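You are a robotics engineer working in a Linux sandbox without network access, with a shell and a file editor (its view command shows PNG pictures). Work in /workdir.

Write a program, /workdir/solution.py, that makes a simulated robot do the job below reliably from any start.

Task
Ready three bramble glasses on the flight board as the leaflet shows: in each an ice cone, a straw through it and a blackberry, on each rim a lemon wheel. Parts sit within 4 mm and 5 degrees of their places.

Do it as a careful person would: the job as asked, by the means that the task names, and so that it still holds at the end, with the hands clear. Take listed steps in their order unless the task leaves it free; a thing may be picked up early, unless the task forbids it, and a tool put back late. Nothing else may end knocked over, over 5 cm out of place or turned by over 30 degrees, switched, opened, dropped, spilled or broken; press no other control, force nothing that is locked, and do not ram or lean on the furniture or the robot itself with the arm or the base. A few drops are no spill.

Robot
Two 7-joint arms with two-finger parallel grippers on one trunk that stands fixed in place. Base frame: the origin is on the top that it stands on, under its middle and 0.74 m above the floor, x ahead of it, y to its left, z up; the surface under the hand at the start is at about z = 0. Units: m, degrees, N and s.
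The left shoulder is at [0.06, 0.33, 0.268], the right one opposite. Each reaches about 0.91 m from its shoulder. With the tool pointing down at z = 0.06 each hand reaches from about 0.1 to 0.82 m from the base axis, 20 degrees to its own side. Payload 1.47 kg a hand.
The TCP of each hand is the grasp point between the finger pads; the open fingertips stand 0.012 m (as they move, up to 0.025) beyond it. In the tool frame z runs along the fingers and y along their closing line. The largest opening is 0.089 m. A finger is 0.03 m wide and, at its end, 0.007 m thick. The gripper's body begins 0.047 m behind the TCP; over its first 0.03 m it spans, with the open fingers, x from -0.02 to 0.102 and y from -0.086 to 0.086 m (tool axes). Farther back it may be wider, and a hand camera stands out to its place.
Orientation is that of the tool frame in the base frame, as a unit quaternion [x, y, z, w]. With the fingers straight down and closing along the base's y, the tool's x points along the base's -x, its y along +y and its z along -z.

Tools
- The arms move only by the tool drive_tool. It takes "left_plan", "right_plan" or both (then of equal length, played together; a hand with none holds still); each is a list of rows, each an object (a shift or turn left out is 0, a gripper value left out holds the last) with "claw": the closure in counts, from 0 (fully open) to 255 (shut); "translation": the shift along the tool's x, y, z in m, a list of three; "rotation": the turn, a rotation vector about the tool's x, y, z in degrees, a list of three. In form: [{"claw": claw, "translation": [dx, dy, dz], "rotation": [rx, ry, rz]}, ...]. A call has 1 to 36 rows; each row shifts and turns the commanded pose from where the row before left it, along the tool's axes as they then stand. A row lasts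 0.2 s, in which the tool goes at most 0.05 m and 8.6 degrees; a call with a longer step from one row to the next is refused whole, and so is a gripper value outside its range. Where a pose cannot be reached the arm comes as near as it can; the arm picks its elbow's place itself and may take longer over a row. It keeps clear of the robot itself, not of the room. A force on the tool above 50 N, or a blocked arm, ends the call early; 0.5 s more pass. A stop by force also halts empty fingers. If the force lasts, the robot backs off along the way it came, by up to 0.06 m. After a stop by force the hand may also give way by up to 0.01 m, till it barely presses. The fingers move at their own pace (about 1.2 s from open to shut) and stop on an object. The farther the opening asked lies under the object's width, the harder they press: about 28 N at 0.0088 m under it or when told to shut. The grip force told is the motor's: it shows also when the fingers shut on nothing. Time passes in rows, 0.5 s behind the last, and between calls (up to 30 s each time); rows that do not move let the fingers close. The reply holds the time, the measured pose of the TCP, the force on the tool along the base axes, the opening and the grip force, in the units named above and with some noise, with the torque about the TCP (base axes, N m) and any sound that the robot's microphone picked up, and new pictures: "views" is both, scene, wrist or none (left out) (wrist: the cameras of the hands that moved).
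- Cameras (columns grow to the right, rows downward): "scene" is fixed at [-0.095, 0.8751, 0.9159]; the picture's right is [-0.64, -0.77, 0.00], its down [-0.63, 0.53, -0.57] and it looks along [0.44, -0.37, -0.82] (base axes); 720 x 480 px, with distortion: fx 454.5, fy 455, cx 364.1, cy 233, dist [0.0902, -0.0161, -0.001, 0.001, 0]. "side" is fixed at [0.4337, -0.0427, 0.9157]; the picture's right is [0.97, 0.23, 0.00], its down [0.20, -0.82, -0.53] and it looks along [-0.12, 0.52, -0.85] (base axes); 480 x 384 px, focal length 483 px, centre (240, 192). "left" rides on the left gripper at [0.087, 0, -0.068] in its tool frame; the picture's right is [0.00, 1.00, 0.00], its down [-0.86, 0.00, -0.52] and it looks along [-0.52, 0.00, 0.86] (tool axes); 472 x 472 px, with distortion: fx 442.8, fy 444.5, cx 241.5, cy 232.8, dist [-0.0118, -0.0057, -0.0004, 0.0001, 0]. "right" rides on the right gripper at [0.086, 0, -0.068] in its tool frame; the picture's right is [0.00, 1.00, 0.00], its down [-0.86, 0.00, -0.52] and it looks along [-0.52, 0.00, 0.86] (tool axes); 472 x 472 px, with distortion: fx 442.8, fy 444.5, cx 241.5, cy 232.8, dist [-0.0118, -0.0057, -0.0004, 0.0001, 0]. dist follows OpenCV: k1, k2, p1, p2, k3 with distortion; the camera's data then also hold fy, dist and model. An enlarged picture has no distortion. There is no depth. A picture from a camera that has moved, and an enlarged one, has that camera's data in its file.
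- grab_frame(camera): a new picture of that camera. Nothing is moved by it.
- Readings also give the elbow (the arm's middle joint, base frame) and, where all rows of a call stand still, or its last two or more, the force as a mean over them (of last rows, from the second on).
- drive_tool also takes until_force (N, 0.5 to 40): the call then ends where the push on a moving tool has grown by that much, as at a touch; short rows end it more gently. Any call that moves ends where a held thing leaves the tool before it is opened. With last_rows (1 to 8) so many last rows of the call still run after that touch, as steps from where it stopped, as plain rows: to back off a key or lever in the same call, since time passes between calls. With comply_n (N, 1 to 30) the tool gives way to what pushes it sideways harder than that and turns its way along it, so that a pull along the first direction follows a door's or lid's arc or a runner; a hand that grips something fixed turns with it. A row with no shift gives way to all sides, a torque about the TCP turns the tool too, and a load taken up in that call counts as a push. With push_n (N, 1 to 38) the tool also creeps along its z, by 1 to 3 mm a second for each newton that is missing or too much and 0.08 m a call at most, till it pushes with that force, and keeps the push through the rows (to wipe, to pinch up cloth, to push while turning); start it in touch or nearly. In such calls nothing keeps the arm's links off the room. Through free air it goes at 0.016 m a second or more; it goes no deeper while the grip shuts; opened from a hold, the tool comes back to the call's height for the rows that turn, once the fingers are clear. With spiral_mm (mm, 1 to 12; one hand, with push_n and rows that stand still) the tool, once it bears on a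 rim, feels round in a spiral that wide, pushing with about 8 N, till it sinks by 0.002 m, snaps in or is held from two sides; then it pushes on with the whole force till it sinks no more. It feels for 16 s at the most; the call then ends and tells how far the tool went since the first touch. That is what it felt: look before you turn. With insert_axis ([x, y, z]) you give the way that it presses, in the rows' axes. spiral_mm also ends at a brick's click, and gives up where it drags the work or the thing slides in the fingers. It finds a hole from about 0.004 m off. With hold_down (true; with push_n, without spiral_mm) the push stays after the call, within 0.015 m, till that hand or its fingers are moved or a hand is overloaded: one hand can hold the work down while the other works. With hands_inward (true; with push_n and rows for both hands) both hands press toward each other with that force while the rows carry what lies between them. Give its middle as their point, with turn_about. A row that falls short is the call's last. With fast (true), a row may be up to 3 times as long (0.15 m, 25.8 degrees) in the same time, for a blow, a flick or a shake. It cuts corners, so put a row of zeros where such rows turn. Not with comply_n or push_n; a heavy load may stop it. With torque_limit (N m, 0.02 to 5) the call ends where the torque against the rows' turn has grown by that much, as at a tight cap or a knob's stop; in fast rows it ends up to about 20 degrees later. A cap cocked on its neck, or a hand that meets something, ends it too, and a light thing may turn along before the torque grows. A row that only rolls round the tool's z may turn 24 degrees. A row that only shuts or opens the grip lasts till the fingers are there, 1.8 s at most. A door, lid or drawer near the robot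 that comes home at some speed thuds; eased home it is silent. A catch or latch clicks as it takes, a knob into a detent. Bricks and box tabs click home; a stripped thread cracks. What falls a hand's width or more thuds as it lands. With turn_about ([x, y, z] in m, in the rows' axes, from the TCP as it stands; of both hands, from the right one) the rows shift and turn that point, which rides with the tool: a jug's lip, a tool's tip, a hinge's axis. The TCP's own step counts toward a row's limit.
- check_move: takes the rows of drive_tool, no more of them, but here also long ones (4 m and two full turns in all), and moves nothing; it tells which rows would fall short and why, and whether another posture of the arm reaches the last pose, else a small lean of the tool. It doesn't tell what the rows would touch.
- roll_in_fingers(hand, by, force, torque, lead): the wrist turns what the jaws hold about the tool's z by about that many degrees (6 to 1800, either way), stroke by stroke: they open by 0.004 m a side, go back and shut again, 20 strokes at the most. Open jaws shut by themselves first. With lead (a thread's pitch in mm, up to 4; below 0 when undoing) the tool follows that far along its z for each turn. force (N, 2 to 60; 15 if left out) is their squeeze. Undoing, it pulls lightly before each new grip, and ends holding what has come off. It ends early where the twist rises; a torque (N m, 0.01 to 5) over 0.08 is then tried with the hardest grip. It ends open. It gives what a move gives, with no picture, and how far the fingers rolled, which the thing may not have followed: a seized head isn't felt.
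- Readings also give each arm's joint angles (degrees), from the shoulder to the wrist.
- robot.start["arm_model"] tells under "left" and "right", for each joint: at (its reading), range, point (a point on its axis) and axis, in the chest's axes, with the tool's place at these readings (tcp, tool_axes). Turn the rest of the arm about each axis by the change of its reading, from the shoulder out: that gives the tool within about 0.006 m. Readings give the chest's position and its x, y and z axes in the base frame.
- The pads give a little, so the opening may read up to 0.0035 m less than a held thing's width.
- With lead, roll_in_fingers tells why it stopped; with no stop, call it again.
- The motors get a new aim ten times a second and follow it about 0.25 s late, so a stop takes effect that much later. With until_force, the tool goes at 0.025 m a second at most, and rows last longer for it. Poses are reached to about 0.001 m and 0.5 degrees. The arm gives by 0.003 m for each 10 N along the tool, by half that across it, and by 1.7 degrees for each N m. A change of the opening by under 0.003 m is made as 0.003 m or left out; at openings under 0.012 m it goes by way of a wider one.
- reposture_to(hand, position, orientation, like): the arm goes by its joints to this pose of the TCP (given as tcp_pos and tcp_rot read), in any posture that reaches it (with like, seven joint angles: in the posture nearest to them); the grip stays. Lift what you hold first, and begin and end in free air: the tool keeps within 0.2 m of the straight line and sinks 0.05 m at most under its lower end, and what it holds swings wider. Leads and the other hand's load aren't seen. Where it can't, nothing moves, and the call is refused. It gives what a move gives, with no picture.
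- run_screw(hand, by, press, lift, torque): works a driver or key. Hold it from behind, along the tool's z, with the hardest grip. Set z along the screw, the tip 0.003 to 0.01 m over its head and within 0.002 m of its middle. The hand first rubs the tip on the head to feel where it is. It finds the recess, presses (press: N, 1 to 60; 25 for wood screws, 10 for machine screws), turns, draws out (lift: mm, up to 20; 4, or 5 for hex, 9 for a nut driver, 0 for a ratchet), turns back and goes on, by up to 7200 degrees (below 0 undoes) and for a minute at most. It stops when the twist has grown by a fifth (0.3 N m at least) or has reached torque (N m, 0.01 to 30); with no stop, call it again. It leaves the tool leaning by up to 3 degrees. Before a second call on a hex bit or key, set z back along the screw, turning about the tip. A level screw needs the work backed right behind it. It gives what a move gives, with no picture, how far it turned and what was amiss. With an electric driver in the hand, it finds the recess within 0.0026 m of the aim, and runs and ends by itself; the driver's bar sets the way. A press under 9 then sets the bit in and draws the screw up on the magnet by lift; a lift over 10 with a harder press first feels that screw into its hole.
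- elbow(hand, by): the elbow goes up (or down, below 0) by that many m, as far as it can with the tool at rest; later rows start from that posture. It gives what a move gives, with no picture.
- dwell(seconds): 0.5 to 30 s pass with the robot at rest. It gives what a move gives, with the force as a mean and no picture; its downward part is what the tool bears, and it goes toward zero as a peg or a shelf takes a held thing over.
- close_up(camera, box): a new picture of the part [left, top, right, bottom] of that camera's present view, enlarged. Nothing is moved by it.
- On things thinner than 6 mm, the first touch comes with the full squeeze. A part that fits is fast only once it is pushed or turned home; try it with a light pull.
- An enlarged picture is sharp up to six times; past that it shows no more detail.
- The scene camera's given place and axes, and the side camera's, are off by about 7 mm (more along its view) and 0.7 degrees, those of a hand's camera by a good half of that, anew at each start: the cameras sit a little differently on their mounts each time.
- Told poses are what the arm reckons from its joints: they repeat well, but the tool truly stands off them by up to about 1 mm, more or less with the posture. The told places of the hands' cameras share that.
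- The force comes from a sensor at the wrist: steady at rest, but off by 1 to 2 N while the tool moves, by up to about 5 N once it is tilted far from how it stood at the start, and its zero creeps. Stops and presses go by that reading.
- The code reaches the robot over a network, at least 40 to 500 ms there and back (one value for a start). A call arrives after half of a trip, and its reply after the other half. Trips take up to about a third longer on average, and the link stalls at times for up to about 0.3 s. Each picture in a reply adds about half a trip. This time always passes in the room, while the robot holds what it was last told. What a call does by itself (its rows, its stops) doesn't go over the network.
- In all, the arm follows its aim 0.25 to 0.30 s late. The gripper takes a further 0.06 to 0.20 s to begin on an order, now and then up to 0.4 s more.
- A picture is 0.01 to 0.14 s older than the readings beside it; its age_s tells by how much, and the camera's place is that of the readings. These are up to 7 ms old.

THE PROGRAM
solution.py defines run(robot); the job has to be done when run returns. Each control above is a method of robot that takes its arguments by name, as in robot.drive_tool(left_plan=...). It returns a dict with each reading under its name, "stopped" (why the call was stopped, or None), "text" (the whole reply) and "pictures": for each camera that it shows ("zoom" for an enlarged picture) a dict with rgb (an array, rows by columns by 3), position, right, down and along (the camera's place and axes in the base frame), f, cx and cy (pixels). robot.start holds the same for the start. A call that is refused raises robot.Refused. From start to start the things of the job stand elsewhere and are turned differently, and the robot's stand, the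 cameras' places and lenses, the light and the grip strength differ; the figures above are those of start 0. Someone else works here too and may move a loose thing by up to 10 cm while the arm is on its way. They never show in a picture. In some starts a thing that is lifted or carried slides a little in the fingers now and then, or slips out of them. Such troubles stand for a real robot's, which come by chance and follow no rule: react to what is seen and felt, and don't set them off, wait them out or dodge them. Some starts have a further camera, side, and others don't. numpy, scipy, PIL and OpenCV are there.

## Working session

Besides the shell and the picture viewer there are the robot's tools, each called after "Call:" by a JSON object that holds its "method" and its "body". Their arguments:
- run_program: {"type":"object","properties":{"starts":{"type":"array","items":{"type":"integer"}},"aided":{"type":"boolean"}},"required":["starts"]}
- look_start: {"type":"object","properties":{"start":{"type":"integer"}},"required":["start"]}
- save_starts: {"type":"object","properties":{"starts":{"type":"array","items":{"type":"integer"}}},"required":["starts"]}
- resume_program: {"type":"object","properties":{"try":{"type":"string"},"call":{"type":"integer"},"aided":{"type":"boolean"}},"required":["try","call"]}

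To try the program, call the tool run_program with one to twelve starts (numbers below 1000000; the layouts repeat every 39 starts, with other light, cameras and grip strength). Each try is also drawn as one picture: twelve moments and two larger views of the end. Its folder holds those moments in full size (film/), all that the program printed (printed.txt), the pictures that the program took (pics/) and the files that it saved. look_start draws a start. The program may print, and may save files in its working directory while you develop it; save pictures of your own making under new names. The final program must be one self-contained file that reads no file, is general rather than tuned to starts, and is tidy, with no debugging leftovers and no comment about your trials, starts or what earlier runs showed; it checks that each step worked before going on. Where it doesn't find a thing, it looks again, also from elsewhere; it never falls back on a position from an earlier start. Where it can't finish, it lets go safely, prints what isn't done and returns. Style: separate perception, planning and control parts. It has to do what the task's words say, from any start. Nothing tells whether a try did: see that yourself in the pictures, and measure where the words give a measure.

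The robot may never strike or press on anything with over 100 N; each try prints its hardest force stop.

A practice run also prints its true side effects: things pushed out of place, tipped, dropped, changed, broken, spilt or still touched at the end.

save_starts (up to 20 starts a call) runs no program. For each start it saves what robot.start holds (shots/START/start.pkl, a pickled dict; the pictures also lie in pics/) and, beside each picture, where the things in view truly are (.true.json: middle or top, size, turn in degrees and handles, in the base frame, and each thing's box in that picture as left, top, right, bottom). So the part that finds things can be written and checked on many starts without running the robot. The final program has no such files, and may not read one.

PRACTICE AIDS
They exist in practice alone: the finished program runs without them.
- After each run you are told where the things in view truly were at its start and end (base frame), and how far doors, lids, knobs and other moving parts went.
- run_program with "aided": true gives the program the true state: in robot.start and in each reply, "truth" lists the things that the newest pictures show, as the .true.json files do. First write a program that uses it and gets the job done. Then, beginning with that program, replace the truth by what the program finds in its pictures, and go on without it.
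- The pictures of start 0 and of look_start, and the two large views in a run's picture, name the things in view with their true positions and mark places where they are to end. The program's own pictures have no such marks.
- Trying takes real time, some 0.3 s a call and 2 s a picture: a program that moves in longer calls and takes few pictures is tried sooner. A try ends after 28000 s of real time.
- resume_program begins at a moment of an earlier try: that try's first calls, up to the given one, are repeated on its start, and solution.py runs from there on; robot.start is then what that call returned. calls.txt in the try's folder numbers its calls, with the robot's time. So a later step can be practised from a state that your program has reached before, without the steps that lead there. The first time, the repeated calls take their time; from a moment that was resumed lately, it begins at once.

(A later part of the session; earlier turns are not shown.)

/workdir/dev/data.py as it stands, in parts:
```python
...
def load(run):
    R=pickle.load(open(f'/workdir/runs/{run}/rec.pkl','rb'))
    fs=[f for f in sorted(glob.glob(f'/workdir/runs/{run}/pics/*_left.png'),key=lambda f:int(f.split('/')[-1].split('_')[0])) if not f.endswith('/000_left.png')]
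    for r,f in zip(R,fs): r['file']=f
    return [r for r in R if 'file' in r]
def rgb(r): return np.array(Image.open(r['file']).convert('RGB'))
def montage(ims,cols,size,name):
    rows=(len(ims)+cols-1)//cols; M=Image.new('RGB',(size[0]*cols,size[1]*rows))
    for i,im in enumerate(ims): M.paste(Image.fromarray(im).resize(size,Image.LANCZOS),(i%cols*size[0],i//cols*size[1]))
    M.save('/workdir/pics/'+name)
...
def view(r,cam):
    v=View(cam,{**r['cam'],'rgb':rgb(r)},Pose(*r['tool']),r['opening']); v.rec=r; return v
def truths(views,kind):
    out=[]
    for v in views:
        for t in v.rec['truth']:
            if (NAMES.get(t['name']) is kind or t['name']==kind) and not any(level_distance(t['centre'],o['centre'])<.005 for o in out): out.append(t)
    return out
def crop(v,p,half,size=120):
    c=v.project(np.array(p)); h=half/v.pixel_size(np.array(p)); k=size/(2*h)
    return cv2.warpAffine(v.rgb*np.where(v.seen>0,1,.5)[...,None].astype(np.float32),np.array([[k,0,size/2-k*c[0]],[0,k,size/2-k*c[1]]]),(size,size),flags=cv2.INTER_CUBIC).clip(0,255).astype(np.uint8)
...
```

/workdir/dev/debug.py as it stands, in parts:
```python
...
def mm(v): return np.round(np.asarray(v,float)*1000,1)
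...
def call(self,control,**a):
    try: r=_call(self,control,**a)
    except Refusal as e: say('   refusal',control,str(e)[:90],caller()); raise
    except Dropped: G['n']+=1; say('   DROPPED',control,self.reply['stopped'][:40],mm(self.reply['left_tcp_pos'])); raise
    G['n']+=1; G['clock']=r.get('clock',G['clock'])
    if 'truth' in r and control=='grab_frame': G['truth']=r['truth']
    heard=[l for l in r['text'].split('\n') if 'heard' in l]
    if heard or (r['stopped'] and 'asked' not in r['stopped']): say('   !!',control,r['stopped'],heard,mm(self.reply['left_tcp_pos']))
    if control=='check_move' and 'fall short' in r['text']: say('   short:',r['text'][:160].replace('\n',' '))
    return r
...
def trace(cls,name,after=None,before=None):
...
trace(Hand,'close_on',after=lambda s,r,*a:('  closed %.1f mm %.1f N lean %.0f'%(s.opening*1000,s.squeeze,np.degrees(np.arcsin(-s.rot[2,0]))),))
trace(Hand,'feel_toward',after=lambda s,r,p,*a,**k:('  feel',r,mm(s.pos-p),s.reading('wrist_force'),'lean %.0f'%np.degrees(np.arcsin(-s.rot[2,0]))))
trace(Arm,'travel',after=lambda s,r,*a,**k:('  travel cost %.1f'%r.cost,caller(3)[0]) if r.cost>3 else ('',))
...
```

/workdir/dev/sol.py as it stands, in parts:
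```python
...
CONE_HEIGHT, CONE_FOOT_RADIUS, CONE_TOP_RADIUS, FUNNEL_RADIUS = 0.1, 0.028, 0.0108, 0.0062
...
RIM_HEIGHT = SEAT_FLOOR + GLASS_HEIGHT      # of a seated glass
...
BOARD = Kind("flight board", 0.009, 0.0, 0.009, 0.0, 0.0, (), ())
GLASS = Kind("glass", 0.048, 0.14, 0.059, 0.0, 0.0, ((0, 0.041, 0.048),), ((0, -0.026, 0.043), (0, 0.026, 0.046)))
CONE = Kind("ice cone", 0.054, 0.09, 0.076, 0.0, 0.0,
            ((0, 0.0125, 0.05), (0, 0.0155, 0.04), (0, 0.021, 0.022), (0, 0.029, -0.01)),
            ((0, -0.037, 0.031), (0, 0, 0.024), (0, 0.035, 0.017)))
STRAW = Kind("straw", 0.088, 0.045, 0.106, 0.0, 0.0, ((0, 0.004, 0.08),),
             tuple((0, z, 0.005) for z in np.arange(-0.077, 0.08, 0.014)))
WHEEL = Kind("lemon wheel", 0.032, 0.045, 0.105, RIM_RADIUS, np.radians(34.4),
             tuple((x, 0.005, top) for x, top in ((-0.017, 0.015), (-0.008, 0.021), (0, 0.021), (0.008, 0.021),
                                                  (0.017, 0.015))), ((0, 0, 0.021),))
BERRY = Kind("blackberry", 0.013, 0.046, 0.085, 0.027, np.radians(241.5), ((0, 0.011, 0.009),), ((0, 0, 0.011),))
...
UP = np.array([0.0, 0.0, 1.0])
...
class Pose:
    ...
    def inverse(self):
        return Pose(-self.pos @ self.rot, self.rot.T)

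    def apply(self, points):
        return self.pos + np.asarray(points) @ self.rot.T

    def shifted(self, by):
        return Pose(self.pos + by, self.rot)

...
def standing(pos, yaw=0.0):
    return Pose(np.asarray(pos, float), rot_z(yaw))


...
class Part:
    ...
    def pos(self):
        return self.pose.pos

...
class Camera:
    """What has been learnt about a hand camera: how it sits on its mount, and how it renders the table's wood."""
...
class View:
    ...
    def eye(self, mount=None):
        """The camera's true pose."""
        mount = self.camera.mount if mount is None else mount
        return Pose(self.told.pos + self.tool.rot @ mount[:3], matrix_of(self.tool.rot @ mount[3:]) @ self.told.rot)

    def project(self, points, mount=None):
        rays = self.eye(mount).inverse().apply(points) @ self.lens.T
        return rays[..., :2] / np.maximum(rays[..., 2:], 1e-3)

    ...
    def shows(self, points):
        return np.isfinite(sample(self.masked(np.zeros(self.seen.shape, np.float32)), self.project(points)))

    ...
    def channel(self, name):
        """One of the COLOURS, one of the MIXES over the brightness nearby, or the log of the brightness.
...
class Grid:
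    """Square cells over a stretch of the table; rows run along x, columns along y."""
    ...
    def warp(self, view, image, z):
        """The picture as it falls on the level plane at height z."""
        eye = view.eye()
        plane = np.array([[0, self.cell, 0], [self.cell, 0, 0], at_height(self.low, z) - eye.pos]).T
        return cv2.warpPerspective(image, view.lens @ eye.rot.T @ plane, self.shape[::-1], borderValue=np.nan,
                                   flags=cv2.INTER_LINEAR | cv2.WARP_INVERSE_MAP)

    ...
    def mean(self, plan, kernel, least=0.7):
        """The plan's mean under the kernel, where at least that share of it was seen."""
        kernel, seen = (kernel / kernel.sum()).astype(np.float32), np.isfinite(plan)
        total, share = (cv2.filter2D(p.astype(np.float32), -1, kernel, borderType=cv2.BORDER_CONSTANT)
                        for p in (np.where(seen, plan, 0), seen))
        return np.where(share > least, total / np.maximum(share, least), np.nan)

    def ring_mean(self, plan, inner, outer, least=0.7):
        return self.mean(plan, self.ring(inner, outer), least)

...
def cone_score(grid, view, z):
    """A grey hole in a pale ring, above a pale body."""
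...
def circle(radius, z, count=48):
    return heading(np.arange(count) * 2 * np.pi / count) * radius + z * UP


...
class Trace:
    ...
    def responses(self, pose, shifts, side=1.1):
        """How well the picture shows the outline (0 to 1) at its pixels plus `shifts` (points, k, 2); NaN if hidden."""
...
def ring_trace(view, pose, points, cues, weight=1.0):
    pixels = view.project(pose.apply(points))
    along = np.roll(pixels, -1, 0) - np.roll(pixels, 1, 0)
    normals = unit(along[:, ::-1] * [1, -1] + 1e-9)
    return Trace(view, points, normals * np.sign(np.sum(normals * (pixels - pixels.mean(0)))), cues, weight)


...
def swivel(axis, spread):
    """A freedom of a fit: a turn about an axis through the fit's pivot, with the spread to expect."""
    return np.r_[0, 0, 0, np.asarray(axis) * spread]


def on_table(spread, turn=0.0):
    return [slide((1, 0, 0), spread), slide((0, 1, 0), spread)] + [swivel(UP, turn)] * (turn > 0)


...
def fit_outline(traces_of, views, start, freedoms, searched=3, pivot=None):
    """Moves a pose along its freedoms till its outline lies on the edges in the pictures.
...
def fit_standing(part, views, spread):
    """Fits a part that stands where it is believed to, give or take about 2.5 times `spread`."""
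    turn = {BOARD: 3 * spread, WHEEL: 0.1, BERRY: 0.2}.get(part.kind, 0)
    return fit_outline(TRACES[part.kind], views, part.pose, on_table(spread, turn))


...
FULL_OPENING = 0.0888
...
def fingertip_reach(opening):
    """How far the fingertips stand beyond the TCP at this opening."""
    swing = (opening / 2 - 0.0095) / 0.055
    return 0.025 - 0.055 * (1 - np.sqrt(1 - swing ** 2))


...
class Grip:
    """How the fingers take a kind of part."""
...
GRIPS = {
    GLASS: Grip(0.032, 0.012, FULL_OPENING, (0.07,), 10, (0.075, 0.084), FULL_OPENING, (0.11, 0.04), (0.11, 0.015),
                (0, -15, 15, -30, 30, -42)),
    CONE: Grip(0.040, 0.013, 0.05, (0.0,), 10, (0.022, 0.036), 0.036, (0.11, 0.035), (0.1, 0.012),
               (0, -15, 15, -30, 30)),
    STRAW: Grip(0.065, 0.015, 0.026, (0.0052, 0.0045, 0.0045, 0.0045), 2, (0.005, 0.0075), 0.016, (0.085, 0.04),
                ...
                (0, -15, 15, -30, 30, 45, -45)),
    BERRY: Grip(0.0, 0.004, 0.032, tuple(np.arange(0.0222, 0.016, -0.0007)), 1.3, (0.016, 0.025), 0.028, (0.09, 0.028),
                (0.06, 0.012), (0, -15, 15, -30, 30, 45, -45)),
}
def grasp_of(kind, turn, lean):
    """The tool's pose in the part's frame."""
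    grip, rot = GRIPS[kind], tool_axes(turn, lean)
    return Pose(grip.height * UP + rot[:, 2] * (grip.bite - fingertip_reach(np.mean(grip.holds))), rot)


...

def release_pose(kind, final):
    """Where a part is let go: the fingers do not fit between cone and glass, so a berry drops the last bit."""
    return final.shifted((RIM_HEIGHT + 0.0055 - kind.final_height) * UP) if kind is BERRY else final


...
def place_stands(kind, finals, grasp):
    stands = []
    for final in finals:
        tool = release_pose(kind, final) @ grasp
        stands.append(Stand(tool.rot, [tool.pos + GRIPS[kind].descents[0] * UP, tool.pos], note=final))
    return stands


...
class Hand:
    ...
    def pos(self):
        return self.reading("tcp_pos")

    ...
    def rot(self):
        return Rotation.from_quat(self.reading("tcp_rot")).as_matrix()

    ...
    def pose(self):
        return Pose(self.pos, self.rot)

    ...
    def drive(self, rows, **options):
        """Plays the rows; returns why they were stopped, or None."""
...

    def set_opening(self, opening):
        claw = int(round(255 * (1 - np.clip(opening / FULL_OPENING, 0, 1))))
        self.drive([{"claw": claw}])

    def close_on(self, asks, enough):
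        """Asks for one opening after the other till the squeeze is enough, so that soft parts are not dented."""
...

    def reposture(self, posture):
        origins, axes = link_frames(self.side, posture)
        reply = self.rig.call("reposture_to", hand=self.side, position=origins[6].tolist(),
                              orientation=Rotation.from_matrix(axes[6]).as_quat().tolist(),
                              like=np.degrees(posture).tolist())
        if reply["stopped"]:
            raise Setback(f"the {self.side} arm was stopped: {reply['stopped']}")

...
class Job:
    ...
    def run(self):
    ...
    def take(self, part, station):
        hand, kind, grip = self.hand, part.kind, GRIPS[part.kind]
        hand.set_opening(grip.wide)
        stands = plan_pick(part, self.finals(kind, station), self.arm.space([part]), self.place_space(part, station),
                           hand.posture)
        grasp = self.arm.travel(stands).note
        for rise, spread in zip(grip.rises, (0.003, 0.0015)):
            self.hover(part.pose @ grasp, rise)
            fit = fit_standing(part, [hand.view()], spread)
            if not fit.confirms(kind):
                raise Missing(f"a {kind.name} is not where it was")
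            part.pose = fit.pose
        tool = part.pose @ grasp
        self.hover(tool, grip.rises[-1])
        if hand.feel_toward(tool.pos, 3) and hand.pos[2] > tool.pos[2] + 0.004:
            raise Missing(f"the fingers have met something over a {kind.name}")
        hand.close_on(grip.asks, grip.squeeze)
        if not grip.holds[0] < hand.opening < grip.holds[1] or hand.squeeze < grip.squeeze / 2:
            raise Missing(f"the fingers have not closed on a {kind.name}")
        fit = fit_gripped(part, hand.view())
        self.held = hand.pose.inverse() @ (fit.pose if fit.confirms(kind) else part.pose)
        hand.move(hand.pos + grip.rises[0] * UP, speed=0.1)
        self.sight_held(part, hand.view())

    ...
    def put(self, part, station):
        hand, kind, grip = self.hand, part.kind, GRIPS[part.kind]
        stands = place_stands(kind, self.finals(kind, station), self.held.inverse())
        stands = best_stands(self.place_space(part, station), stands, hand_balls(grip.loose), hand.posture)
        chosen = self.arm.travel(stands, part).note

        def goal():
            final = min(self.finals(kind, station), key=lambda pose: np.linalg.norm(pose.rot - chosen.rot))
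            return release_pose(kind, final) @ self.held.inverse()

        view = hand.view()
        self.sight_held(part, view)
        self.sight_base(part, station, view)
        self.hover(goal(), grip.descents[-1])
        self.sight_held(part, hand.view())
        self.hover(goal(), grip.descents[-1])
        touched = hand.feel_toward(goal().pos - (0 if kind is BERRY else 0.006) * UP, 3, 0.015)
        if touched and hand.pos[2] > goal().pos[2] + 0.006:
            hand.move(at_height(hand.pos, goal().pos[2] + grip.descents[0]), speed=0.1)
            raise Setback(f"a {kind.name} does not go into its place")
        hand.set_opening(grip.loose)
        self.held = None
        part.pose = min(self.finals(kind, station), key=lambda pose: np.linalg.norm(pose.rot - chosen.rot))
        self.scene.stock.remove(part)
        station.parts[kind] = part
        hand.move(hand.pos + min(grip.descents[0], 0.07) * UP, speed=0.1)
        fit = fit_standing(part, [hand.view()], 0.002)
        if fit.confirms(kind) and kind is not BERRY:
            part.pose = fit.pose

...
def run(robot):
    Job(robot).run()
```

```bash
cd /workdir && python3 - <<'E'
import re
def sub(path,a,b,n=1):
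    s=open(path).read(); assert s.count(a)>=1,(path,a); open(path,'w').write(s.replace(a,b,n))
sub('parts/40_control.py','''    def set_opening(self, opening):
        claw = int(round(255 * (1 - np.clip(opening / FULL_OPENING, 0, 1))))
        self.drive([{"claw": claw}])
''','''    def feel_round(self, force, reach):
        """Pushes down and feels round in a spiral for the hollow that the held part has just missed."""
        self.drive([{}] * 3, push_n=force, spiral_mm=1000 * reach, insert_axis=(-UP @ self.rot).tolist())

    @staticmethod
    def claw(opening):
        return float(255 * (1 - np.clip(opening / FULL_OPENING, 0, 1)))

    def set_opening(self, opening):
        self.drive([{"claw": self.claw(opening)}])
        return self.opening
''')
sub('parts/40_control.py','''    def reposture(self, posture):''','''    def close_gently(self, narrowest, widest, enough):
        """Closes on a soft part whose width lies between these two.

        The jaws come to rest only at steps a millimetre apart, and press hard on a thing that is a whole step wider.
        So each try goes to a step just under the last opening that was too wide; where none lies, the jaws are
        turned round in mid-stroke, which shifts the steps."""
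        step, wide, too_wide = 0.001, widest + 0.013, widest
        for _ in range(60):
            rests = np.array([self.set_opening(wide - less) for less in (0.001, 0.005, 0.009, 0.004)])
            phase = np.angle(np.exp(2j * np.pi * rests / step).mean()) / (2 * np.pi)
            aim = step * (np.floor(too_wide / step - 0.2 - phase) + phase)
            if aim > too_wide - 0.75 * step:
                self.set_opening(aim + 0.35 * step)
                if self.squeeze >= enough or aim < narrowest:
                    return
                too_wide = aim
            self.drive([{"claw": self.claw(wide - 0.01 * (k % 2 == 0)), "translation": [0, 0, 0.0002 * (-1) ** k]}
                        for k in range(6)])

    def reposture(self, posture):''')
sub('parts/35_handling.py','''    BERRY: Grip(0.0, 0.004, 0.032, tuple(np.arange(0.0222, 0.016, -0.0007)), 1.3, (0.016, 0.025), 0.028, (0.09, 0.028),
                (0.06, 0.012), (0, -15, 15, -30, 30, 45, -45)),''','''    BERRY: Grip(0.0, 0.004, 0.036, (), 0.45, (0.0165, 0.0229), 0.028, (0.09, 0.028), (0.06, 0.012),
                (0, -15, 15, -30, 30, 45, -45)),''')
sub('parts/35_handling.py','''    return Pose(grip.height * UP + rot[:, 2] * (grip.bite - fingertip_reach(np.mean(grip.holds))), rot)''',
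'''    aside = -0.014 * np.sin(lean) if kind is BERRY else 0.0     # keeps the fingers' lower corners off the dish
    return Pose(grip.height * UP + rot @ [aside, 0, grip.bite - fingertip_reach(np.mean(grip.holds))], rot)''')
sub('parts/35_handling.py','''def release_pose(kind, final):
    """Where a part is let go: the fingers do not fit between cone and glass, so a berry drops the last bit."""
    return final.shifted((RIM_HEIGHT + 0.0055 - kind.final_height) * UP) if kind is BERRY else final
''','''def release_pose(kind, final, grasp):
    """The tool's pose at which a part is let go.

    The fingers do not fit between cone and glass: they stay over the rim, and a berry drops the last bit."""
    tool = final @ grasp
    if kind is BERRY:
        corners = tool.apply([[x, 0, fingertip_reach(GRIPS[kind].holds[1])] for x in (-0.015, 0.015)])
        return tool.shifted((RIM_HEIGHT + 0.0015 - corners[:, 2].min()) * UP)
    return tool
''')
sub('parts/35_handling.py','release_pose(kind, final) @ grasp','release_pose(kind, final, grasp)')
sub('parts/50_job.py','release_pose(kind, final) @ self.held.inverse()','release_pose(kind, final, self.held.inverse())')
sub('parts/50_job.py','''        hand.close_on(grip.asks, grip.squeeze)
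''','''        if grip.asks:
            hand.close_on(grip.asks, grip.squeeze)
        else:
            hand.close_gently(*grip.holds, grip.squeeze)
''')
sub('parts/50_job.py','''        if not grip.holds[0] < hand.opening < grip.holds[1] or''','''        if not grip.holds[0] < hand.opening < grip.holds[1] + 0.0005 or''')
sub('parts/50_job.py','''        if touched and hand.pos[2] > goal().pos[2] + 0.006:
''','''        if kind is GLASS and hand.pos[2] > goal().pos[2] + 0.003:
            hand.feel_round(6, 0.005)
        if touched and hand.pos[2] > goal().pos[2] + (0.003 if kind is GLASS else 0.006):
''')
sub('parts/23_fit.py','''    turn = {BOARD: 3 * spread, WHEEL: 0.1, BERRY: 0.2}.get(part.kind, 0)
''','''    if part.kind is STRAW:      # it may lean in its hole
        freedoms = on_table(spread) + [swivel(axis, 8 * spread) for axis in np.eye(3)[:2]]
        return fit_outline(straw_traces, views, part.pose, freedoms, 4, part.pose.apply(0.05 * UP))
    turn = {BOARD: 3 * spread, WHEEL: 0.1, BERRY: 0.2}.get(part.kind, 0)
''')
sub('dev/debug.py',"trace(Hand,'feel_toward'","""trace(Hand,'close_gently',after=lambda s,r,*a:('  closed %.1f mm %.1f N lean %.0f t=%d'%(s.opening*1000,s.squeeze,np.degrees(np.arcsin(-s.rot[2,0])),G['clock']),))
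trace(Hand,'feel_round',after=lambda s,r,*a:('  spiral',mm(s.pos)))
trace(Hand,'feel_toward'""")
sub('dev/debug.py',"(r['stopped'] and 'asked' not in r['stopped'])","(r['stopped'] and 'asked' not in r['stopped'] and 'it sank' not in r['stopped'])")
E
python3 - <<'E'
import sys; sys.path.insert(0,'/workdir/dev')
import subprocess; subprocess.run('cd /workdir && python3 dev/build.py dev/debug.py',shell=True)
from sol import *
for lean in (0,15,30,45,-30):
    g=grasp_of(BERRY,0,np.radians(lean)); print(lean,np.round(g.apply([[x,0,.025] for x in(-.015,.015)])*1000,1).tolist())
E
cat > /workdir/dev/s.sh <<'E'
#!/bin/bash
# compact summary of runs
for d in "$@"; do for r in /workdir/runs/$d*; do echo "## $(basename $r)"; grep -E "SETBACK in (take|put|put_back|install|settle)|FINAL|end t|!!|DROP|Error|UNDONE" $r/log.txt | cut -c1-${W:-140}; done; done
E
chmod +x /workdir/dev/s.sh
```

```text
0 [[-15.0, 0.0, -4.0], [15.0, 0.0, -4.0]]
15 [[-19.0, 0.0, 1.0], [10.0, 0.0, -6.8]]
30 [[-21.1, 0.0, 7.5], [4.9, 0.0, -7.5]]
45 [[-20.4, 0.0, 14.8], [0.8, 0.0, -6.4]]
-30 [[-4.9, 0.0, -7.5], [21.1, 0.0, 7.5]]
```

Call:
{"method": "run_program", "body": {"starts": [1,2,5,8], "aided": true}}

```text
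start 1: the program ran to its end; ended at 923 s after 641 calls; force stops 0; side effects: none; picture: runs/038_start1/film.png
truly, at the start (base frame, m): flight board middle [0.258, 0.394, 0.009], turned -96.0 degrees; serving glass middle [0.085, 0.576, 0.048], turned -146.0 degrees; ice cone middle [0.231, 0.142, 0.054], turned -97.0 degrees; purple straw middle [0.242, -0.007, 0.088], turned -101.0 degrees; garnish blackberry middle [0.405, 0.357, 0.013], turned -4.0 degrees; lemon wheel middle [0.424, 0.542, 0.032], turned -12.0 degrees; serving glass middle [0.232, 0.691, 0.048], turned 21.0 degrees; ice cone middle [0.32, 0.131, 0.054], turned -27.0 degrees; purple straw middle [0.286, -0.015, 0.088], turned -101.0 degrees; garnish blackberry middle [0.41, 0.311, 0.013], turned 5.0 degrees; lemon wheel middle [0.414, 0.498, 0.032], turned -12.0 degrees; serving glass middle [0.487, 0.688, 0.048], turned -118.0 degrees; ice cone middle [0.41, 0.12, 0.054], turned 43.0 degrees; purple straw middle [0.331, -0.024, 0.088], turned -101.0 degrees; garnish blackberry middle [0.416, 0.266, 0.013], turned 14.0 degrees; lemon wheel middle [0.405, 0.454, 0.032], turned -12.0 degrees
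truly, at the end (base frame, m): flight board middle [0.258, 0.394, 0.009], turned -96.0 degrees; serving glass middle [0.245, 0.286, 0.059], turned 147.0 degrees; ice cone middle [0.246, 0.286, 0.076], turned -52.0 degrees; purple straw middle [0.246, 0.286, 0.106], turned -66.0 degrees; garnish blackberry middle [0.279, 0.38, 0.082], turned 55.0 degrees; lemon wheel middle [0.251, 0.537, 0.105], turned -62.0 degrees; serving glass middle [0.257, 0.396, 0.059], turned -91.0 degrees; ice cone middle [0.257, 0.395, 0.076], turned 11.0 degrees; purple straw middle [0.257, 0.394, 0.106], turned -51.0 degrees; garnish blackberry middle [0.266, 0.27, 0.088], turned 50.0 degrees; lemon wheel middle [0.24, 0.43, 0.105], turned -62.0 degrees; serving glass middle [0.27, 0.503, 0.059], turned -109.0 degrees; ice cone middle [0.269, 0.504, 0.076], turned 93.0 degrees; purple straw middle [0.269, 0.505, 0.106], turned -7.0 degrees; garnish blackberry middle [0.29, 0.486, 0.074], turned 57.0 degrees; lemon wheel middle [0.226, 0.32, 0.105], turned -62.0 degrees

start 2: the program ran to its end; ended at 797 s after 657 calls; force stops 0; side effects: none; picture: runs/038_start2/film.png
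truly, at the start (base frame, m): flight board middle [0.338, 0.025, 0.009], turned -88.0 degrees; serving glass middle [0.36, 0.261, 0.048], turned -167.0 degrees; ice cone middle [0.23, -0.215, 0.054], turned -92.0 degrees; purple straw middle [0.289, -0.354, 0.088], turned -100.0 degrees; garnish blackberry middle [0.463, -0.021, 0.013], turned -12.0 degrees; lemon wheel middle [0.446, 0.151, 0.032], turned 15.0 degrees; serving glass middle [0.55, 0.354, 0.048], turned -52.0 degrees; ice cone middle [0.32, -0.217, 0.054], turned -22.0 degrees; purple straw middle [0.334, -0.362, 0.088], turned -100.0 degrees; garnish blackberry middle [0.462, -0.067, 0.013], turned -3.0 degrees; lemon wheel middle [0.458, 0.108, 0.032], turned 15.0 degrees; serving glass middle [0.285, 0.387, 0.048], turned 8.0 degrees; ice cone middle [0.41, -0.22, 0.054], turned 48.0 degrees; purple straw middle [0.378, -0.369, 0.088], turned -100.0 degrees; garnish blackberry middle [0.46, -0.113, 0.013], turned 6.0 degrees; lemon wheel middle [0.469, 0.064, 0.032], turned 15.0 degrees
truly, at the end (base frame, m): flight board middle [0.334, 0.024, 0.009], turned -89.0 degrees; serving glass middle [0.332, 0.135, 0.059], turned 164.0 degrees; ice cone middle [0.335, -0.087, 0.076], turned -76.0 degrees; purple straw middle [0.332, 0.135, 0.106], turned -13.0 degrees; garnish blackberry middle [0.357, 0.123, 0.086], turned 64.0 degrees; lemon wheel middle [0.309, 0.166, 0.105], turned -55.0 degrees; serving glass middle [0.335, -0.087, 0.059], turned -81.0 degrees; ice cone middle [0.332, 0.135, 0.076], turned 25.0 degrees; purple straw middle [0.332, 0.025, 0.106], turned -22.0 degrees; garnish blackberry middle [0.357, 0.014, 0.083], turned 57.0 degrees; lemon wheel middle [0.313, -0.055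, 0.105], turned -55.0 degrees; serving glass middle [0.333, 0.025, 0.059], turned -46.0 degrees; ice cone middle [0.332, 0.025, 0.076], turned 80.0 degrees; purple straw middle [0.335, -0.088, 0.106], turned -70.0 degrees; garnish blackberry middle [0.358, -0.1, 0.084], turned 64.0 degrees; lemon wheel middle [0.31, 0.056, 0.105], turned -54.0 degrees

start 5: the program ran to its end; ended at 881 s after 659 calls; force stops 0; side effects: none; picture: runs/038_start5/film.png
truly, at the start (base frame, m): flight board middle [0.333, 0.025, 0.009], turned -92.0 degrees; serving glass middle [0.151, 0.208, 0.048], turned 104.0 degrees; ice cone middle [0.298, -0.223, 0.054], turned -93.0 degrees; purple straw middle [0.263, -0.359, 0.088], turned -83.0 degrees; garnish blackberry middle [0.449, 0.01, 0.013], turned -3.0 degrees; lemon wheel middle [0.475, 0.196, 0.032], turned 12.0 degrees; serving glass middle [0.454, 0.291, 0.048], turned -70.0 degrees; ice cone middle [0.388, -0.228, 0.054], turned -23.0 degrees; purple straw middle [0.307, -0.353, 0.088], turned -83.0 degrees; garnish blackberry middle [0.455, -0.036, 0.013], turned 6.0 degrees; lemon wheel middle [0.484, 0.152, 0.032], turned 12.0 degrees; serving glass middle [0.424, 0.431, 0.048], turned -67.0 degrees; ice cone middle [0.478, -0.232, 0.054], turned 47.0 degrees; purple straw middle [0.352, -0.347, 0.088], turned -83.0 degrees; garnish blackberry middle [0.461, -0.081, 0.013], turned 15.0 degrees; lemon wheel middle [0.493, 0.108, 0.032], turned 12.0 degrees
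truly, at the end (base frame, m): flight board middle [0.33, 0.026, 0.009], turned -93.0 degrees; serving glass middle [0.329, 0.028, 0.059], turned 132.0 degrees; ice cone middle [0.334, 0.135, 0.076], turned -50.0 degrees; purple straw middle [0.323, -0.083, 0.106], turned -15.0 degrees; garnish blackberry middle [0.358, 0.121, 0.085], turned 58.0 degrees; lemon wheel middle [0.302, -0.05, 0.105], turned -58.0 degrees; serving glass middle [0.334, 0.135, 0.059], turned -88.0 degrees; ice cone middle [0.328, 0.027, 0.076], turned -11.0 degrees; purple straw middle [0.329, 0.026, 0.106], turned -99.0 degrees; garnish blackberry middle [0.353, 0.015, 0.078], turned 55.0 degrees; lemon wheel middle [0.314, 0.168, 0.105], turned 122.0 degrees; serving glass middle [0.323, -0.083, 0.059], turned -66.0 degrees; ice cone middle [0.322, -0.083, 0.076], turned 90.0 degrees; purple straw middle [0.335, 0.135, 0.106], turned -92.0 degrees; garnish blackberry middle [0.344, -0.099, 0.084], turned 57.0 degrees; lemon wheel middle [0.308, 0.06, 0.105], turned -58.0 degrees

start 8: the program ran to its end; ended at 593 s after 499 calls; force stops 0; side effects: none; picture: runs/038_start8/film.png
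truly, at the start (base frame, m): flight board middle [0.288, 0.083, 0.009], turned -96.0 degrees; serving glass middle [0.284, 0.329, 0.048], turned -84.0 degrees; ice cone middle [0.257, -0.177, 0.054], turned -91.0 degrees; purple straw middle [0.394, -0.285, 0.088], turned -108.0 degrees; garnish blackberry middle [0.438, 0.053, 0.013], turned -13.0 degrees; lemon wheel middle [0.413, 0.236, 0.032], turned 9.0 degrees; serving glass middle [0.53, 0.373, 0.048], turned -116.0 degrees; ice cone middle [0.347, -0.179, 0.054], turned -21.0 degrees; purple straw middle [0.437, -0.299, 0.088], turned -107.0 degrees; garnish blackberry middle [0.436, 0.007, 0.013], turned -4.0 degrees; lemon wheel middle [0.42, 0.191, 0.032], turned 9.0 degrees; serving glass middle [0.195, 0.439, 0.048], turned 102.0 degrees; ice cone middle [0.437, -0.18, 0.054], turned 49.0 degrees; purple straw middle [0.48, -0.313, 0.088], turned -108.0 degrees; garnish blackberry middle [0.434, -0.039, 0.013], turned 5.0 degrees; lemon wheel middle [0.427, 0.147, 0.032], turned 9.0 degrees
truly, at the end (base frame, m): flight board middle [0.29, 0.084, 0.009], turned -96.0 degrees; serving glass middle [0.303, 0.192, 0.059], turned -105.0 degrees; ice cone middle [0.257, -0.177, 0.054], turned -91.0 degrees; purple straw middle [0.394, -0.285, 0.088], turned -108.0 degrees; garnish blackberry middle [0.304, 0.178, 0.034], turned 8.0 degrees; lemon wheel middle [0.26, 0.011, 0.105], turned -62.0 degrees; serving glass middle [0.278, -0.024, 0.059], turned -168.0 degrees; ice cone middle [0.347, -0.179, 0.054], turned -21.0 degrees; purple straw middle [0.437, -0.299, 0.088], turned -107.0 degrees; garnish blackberry middle [0.279, 0.07, 0.035], turned 91.0 degrees; lemon wheel middle [0.285, 0.227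, 0.105], turned -62.0 degrees; serving glass middle [0.291, 0.085, 0.059], turned 20.0 degrees; ice cone middle [0.437, -0.18, 0.054], turned 49.0 degrees; purple straw middle [0.48, -0.313, 0.088], turned -108.0 degrees; garnish blackberry middle [0.299, -0.03, 0.036], turned -167.0 degrees; lemon wheel middle [0.274, 0.119, 0.105], turned -62.0 degrees
```

```bash
cd /workdir && dev/s.sh 038; grep -E "stock|room" runs/038_start8/log.txt | cut -c1-150 | head -40
```

```text
## 038_start1
 641 end t=922 cpu 34
 641 FINAL glass        [-2  1  0] 0 [-1  2  0] 0 [0 0 0] 0
 641 FINAL ice cone     [0 1 0] 0 [-1  1  0] 0 [0 1 0] 0
 641 FINAL straw        [0 1 0] 0 [-1  0  0] 0 [0 2 0] 1
 641 FINAL lemon wheel  [-2  1  0] 3/-0 [1 1 0] 3/-0 [ 0 -1  0] 3/-0
 641 FINAL blackberry   [-3  1  3] 24/-5 [-1  1 -3] 19/-0 [ -2  -2 -11] 48/2
## 038_start2
 657 end t=796 cpu 30
 657 FINAL glass        [-1 -1  0] 0 [-1  1  0] 0 [0 1 0] 0
 657 FINAL ice cone     [-1 -1  0] 0 [-2  1  0] 0 [0 1 0] 0
 657 FINAL straw        [-1 -2  0] 0 [-2  1  0] 0 [0 1 0] 0
 657 FINAL lemon wheel  [ 0 -1  0] 3/-0 [-1  0  0] 3/1 [0 0 0] 3/-0
 657 FINAL blackberry   [-2 -2 -1] 45/2 [-1  2 -2] 54/-5 [1 2 1] 30/2
## 038_start5
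 106   SETBACK in take Missing a glass is not where it was
 268   SETBACK in take Missing a ice cone is not where it was
 659 end t=880 cpu 34
 659 FINAL glass        [-1  1  0] 0 [-1  2  0] 0 [-2 -1  0] 0
 659 FINAL ice cone     [-2  1  0] 0 [-2  1  0] 0 [-2 -1  0] 0
 659 FINAL straw        [-1  1  0] 0 [-1  0  0] 0 [-1 -1  0] 0
 659 FINAL lemon wheel  [-2  0  0] 3/1 [-1  0  0] 3/1 [-1 -2  0] 3/1
 659 FINAL blackberry   [-3 -1 -1] 42/-1 [ 0  3 -7] 47/-3 [-1 -1  0] 30/-0
## 038_start8
 129   SETBACK in put Setback a glass does not go into its place
 499 end t=593 cpu 29
 499 FINAL glass        [0 1 0] 0 [1 1 0] 0 [ 2 -1  0] 0
 499 FINAL ice cone     [ -22 -152  -22] 0 [ -33 -261  -22] 0 [ -44 -370  -22] 0
 499 FINAL straw        [ 116 -260  -18] 0 [ 104 -369  -18] 0 [  92 -478  -18] 0
 499 FINAL lemon wheel  [0 2 0] 3/-0 [3 0 0] 3/-0 [ 2 -1  0] 3/-0
 499 FINAL blackberry   [ -2  11 -49] 41/-42 [-33   1 -50] 0/36 [-20   0 -51] 62/-48
  38   v16 take_stock standing glass q 0.66 sh 0.82 moved [-0.1 -0.3  0. ] tilt 0.0 ERR [-1.5  0.3  0. ] tilt 0
  38   v16 take_stock standing glass q 0.63 sh 1.00 moved [0. 0. 0.] tilt 0.0 ERR [-0.7 -0.1  0. ] tilt 0
  42   v18 take_stock standing glass q 0.63 sh 1.00 moved [ 0. -0.  0.] tilt 0.0 ERR [-1.1 -0.3  0. ] tilt 0
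  42 stock glass [[194.0, 440.0, 48.0], [283.0, 329.0, 48.0], [529.0, 373.0, 48.0]]
  71   v32 take_stock standing ice cone q 0.20 sh 1.00 UNCONFIRMED moved [0. 0. 0.] tilt 0.0 ERR [0.2 0.1 0. ] tilt 0
  85   v36 take_stock standing ice cone q 0.19 sh 1.00 UNCONFIRMED moved [-0.  0.  0.] tilt 0.0 ERR [-1.2 -0.7  0. ] tilt 0
  87   v37 take_stock standing ice cone q 0.23 sh 0.99 UNCONFIRMED moved [-0.  0.  0.] tilt 0.0 ERR [-0.6  0.1  0. ] tilt 0
  87 stock ice cone []
  89   v38 take_stock standing straw q 0.64 sh 1.00 moved [-0.  0.  0.] tilt 3.1 ERR [-3.9  1.7  0.1] tilt 0
  89   v38 take_stock standing straw q 0.58 sh 1.00 moved [-0.  0.  0.] tilt 1.6 ERR [-2.1  1.5  0. ] tilt 0
  89   v38 take_stock standing straw q 0.56 sh 1.00 moved [ 0. -0.  0.] tilt 0.6 ERR [-1.  1.  0.] tilt 0
  89   v38 take_stock standing straw q 0.28 sh 0.71 UNCONFIRMED moved [-0.1 -0.2  0. ] tilt 4.8 ERR [ -27.2 -141.6    0.2] tilt 0
  89 stock straw [[390.0, -283.0, 88.0], [435.0, -298.0, 88.0], [479.0, -312.0, 88.0]]
  93   v40 take_stock standing lemon wheel q 0.46 sh 1.00 moved [-0. -0.  0.] tilt 0.0 ERR [-1.5 -1.1  0. ] tilt 0 yaw 0
  93   v40 take_stock standing lemon wheel q 0.40 sh 1.00 moved [-0. -0.  0.] tilt 0.0 ERR [-1.4 -0.2  0. ] tilt 0 yaw 0
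  93   v40 take_stock standing lemon wheel q 0.39 sh 1.00 moved [-0.1  0.1  0. ] tilt 0.0 ERR [-0.8 -0.3  0. ] tilt 0 yaw 1
  93 stock lemon wheel [[412.0, 235.0, 32.0], [419.0, 191.0, 32.0], [426.0, 147.0, 32.0]]
  97   v42 take_stock standing blackberry q 0.57 sh 1.00 moved [0.2 0.8 0. ] tilt 0.0 ERR [-0.5  0.5  0. ] tilt 0 yaw 17
  97   v42 take_stock standing blackberry q 0.56 sh 1.00 moved [0.2 0.2 0. ] tilt 0.0 ERR [-0.6  0.9  0. ] tilt 0 yaw 20
  97   v42 take_stock standing blackberry q 0.59 sh 1.00 moved [0.2 1.1 0. ] tilt 0.0 ERR [-0.5 -0.3  0. ] tilt 0 yaw 5
  97 stock blackberry [[435.0, 7.0, 13.0], [433.0, -38.0, 13.0], [437.0, 52.0, 13.0]]
  97 room 0.54 0.71 -0.37 mount [ 3.2 -5.7 -2.5  6.7  0.7 -3.5]
```

```bash
cd /workdir && cat > dev/t.py <<'E'
from data import *
ims=[]
for run,idx in (('038_start8',(31,32,35,36,37)),('038_start2',(20,21,22)),('038_start5',(19,20,21,22))):
    R=load(run)
    for i in idx:
        r=R[i]; cam=Camera(); cam.mount=r['mount']; cam.wood=r['wood']; v=view(r,cam)
        T=[t for t in r['truth'] if t['name']=='ice cone' and v.shows(np.array(t['centre']))]
        for t in T[:1]:
            f=fit_standing(Part(CONE,standing(t['centre'])),[v],.002); print(run,i,round(f.quality,2),(f.pose.pos-t['centre'])*1000)
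            ims.append(crop(v,t['centre'],.07,240))
montage(ims,4,(240,240),'m1.png')
E
python3 dev/t.py
```

```text
038_start8 31 0.27 [-0.63 -1.82  0.  ]
038_start8 32 0.23 [ 0.36 -1.03  0.  ]
038_start8 35 0.1 [-5.11  0.74  0.  ]
038_start8 36 0.28 [-0.26 -0.75  0.  ]
038_start8 37 0.19 [ 0.11 -1.31  0.  ]
038_start2 20 0.42 [-0.25  1.23  0.  ]
038_start2 21 0.4 [-0.14  1.88  0.  ]
038_start2 22 0.29 [-0.25  1.6   0.  ]
038_start5 19 0.32 [1.67 0.67 0.  ]
038_start5 20 0.42 [2.25 0.71 0.  ]
038_start5 21 0.34 [1.2  0.61 0.  ]
038_start5 22 0.36 [1.86 0.25 0.  ]
```

View /workdir/pics/m1.png

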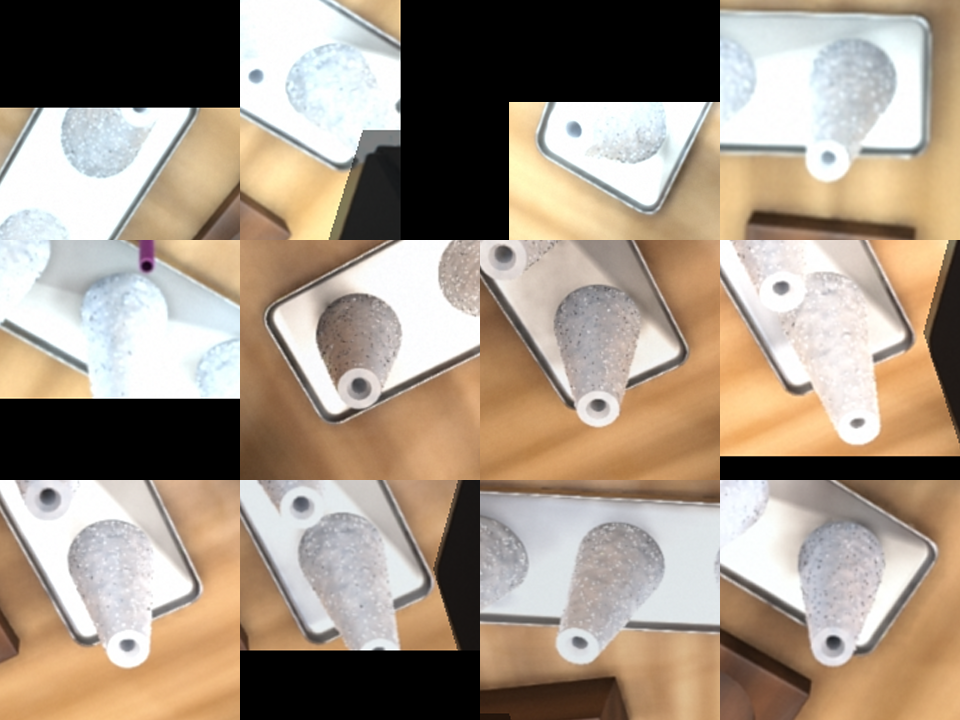

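```bash
cd /workdir && cat > dev/t.py <<'E'
from data import *
ims=[]
for run in ('038_start8',):
    R=load(run); cam=Camera(); cam.mount=R[-1]['mount']; cam.wood=R[-1]['wood']; print(cam.wood)
    V=[view(r,cam) for r in R[:38]]
    T=truths(V,CONE)
    for t in T[1:2]:
      for i,v in enumerate(V):
        top=np.array(t['centre'])+.05*UP
        if v.shows(top):
            g=Grid(top[:2]-.05,top[:2]+.05); z=.054
            light, pale = (g.warp(v, v.channel(name), z + CONE_HEIGHT / 2) for name in ("light", "pale"))
            ring, square = (g.ring_mean(plan, 0.0072, 0.0095) for plan in (light - 5, (light - 5) ** 2))
            contrast = ring - 1.5 * np.sqrt(np.abs(square - ring ** 2)) - g.ring_mean(light - 5, 0, 0.0045)
            body = g.ring_mean(g.warp(v, v.channel("pale"), z - 0.02), 0, 0.018, 0.4)
            c=slice(30,37)
            f=fit_standing(Part(CONE,standing(t['centre'])),[v],.002)
            print(i,R[i]['tag'][:22],'score %.2f contrast %.2f pale %.2f body %.2f'%tuple(np.nanmax(a[c,c]) for a in (cone_score(g,v,z),contrast,g.ring_mean(pale,0,.0095),body)),'q %.2f'%f.quality,(f.pose.pos-t['centre'])*1000, v.rgb[tuple(v.project(top+[.009,0,0])[::-1].astype(int).clip(0,471))])
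            ims.append(crop(v,top-.025*UP,.05,160))
montage(ims,6,(160,160),'m1.png')
E
python3 dev/t.py
```

```text
[0.16 0.27]
6 look_at/sweep/survey score 0.99 contrast 0.14 pale 1.00 body 1.00 q 0.02 [ 0.24 -0.37  0.  ] [254 254 254]
7 look_at/sweep/survey score 1.00 contrast 0.41 pale 1.00 body 0.99 q 0.22 [-0.44  0.03  0.  ] [250 255 255]
8 look_at/sweep/survey score 1.00 contrast 0.31 pale 1.00 body 1.00 q 0.20 [-0.61  0.44  0.  ] [255 255 255]
9 look_at/sweep/survey score 0.96 contrast 0.14 pale 1.00 body 1.00 q 0.07 [1.72 3.26 0.  ] [255 254 254]
31 look_at/look_twice/tak score 1.00 contrast 0.43 pale 1.00 body 1.00 q 0.12 [1.1  1.98 0.  ] [255 255 254]
32 look_at/look_twice/tak score 1.00 contrast 0.25 pale 1.00 body 1.00 q 0.04 [2.53 2.51 0.  ] [255 255 255]
33 look_at/look_twice/tak score 1.00 contrast 0.19 pale 1.00 body 1.00 q 0.06 [-0.21  0.92  0.  ] [254 254 254]
34 look_at/look_twice/tak score 1.00 contrast 0.27 pale 1.00 body 1.00 q 0.12 [-1.52 -1.25  0.  ] [255 255 255]
```

View /workdir/pics/m1.png

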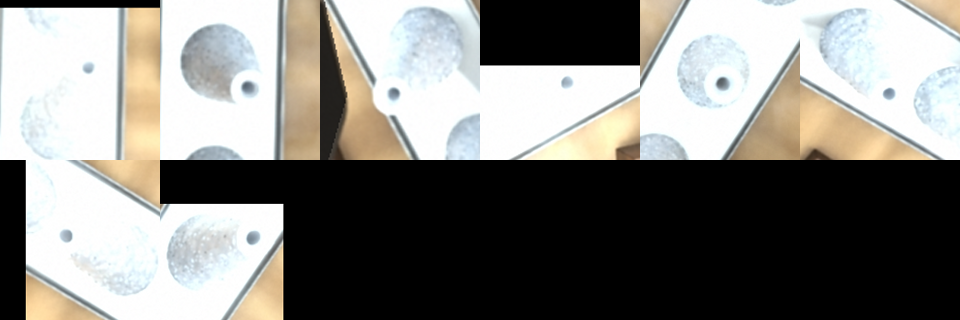

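```bash
cd /workdir && cat > dev/t.py <<'E'
from data import *
import sol
ims=[]
for run in ('038_start2','038_start5','038_start1'):
    R=load(run); cam=Camera(); cam.mount=R[-1]['mount']; cam.wood=R[-1]['wood']
    rs=[r for r in R if r['fits'] and r['fits'][0][1]=='ice cone' and r['fits'][0][0]=='fit_standing' and 'take/' in r['tag']+'/']
    for r in rs[:4]:
        v=view(r,cam); pose=Pose(*r['fits'][0][3]); top=pose.pos+.05*UP
        best=[]
        for rad in np.arange(.003,.0046,.0002):
            for d in np.arange(0,.0085,.0005):
                t=ring_trace(v,pose,circle(rad,.05-d),(("grey",-1,0),)); best.append((np.nanmean(t.responses(pose,np.zeros((48,1,2)))),rad*1000,d*1000))
        print(run,r['tag'][:10],np.array(max(best)),r['fits'][0][4])
        ims.append(crop(v,top,.014,160))
montage(ims,6,(160,160),'m1.png')
E
python3 dev/t.py
```

```text
038_start2 take/insta [0.77 4.   4.5 ] 0.40483156467350206
038_start2 take/insta [0.72 3.8  3.5 ] 0.3376602494274055
038_start2 take/insta [0.76 4.2  4.5 ] 0.405165414948761
038_start2 take/insta [0.71 3.8  3.5 ] 0.3392474242377997
038_start5 take/insta [0.75 4.   4.5 ] 0.4883023736114091
038_start5 take/insta [0.67 3.8  3.5 ] 0.36667926436992376
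038_start5 take/insta [0.72 4.   4.5 ] 0.4045606095013954
038_start5 take/insta [0.54 3.8  3.5 ] 0.41164493924521817
038_start1 take/insta [0.71 4.   4.5 ] 0.4772328736886217
038_start1 take/insta [0.54 3.8  3.5 ] 0.5327893161808724
038_start1 take/insta [0.71 4.   5.  ] 0.40292659231791594
038_start1 take/insta [0.58 3.8  3.5 ] 0.4991511585450455
```

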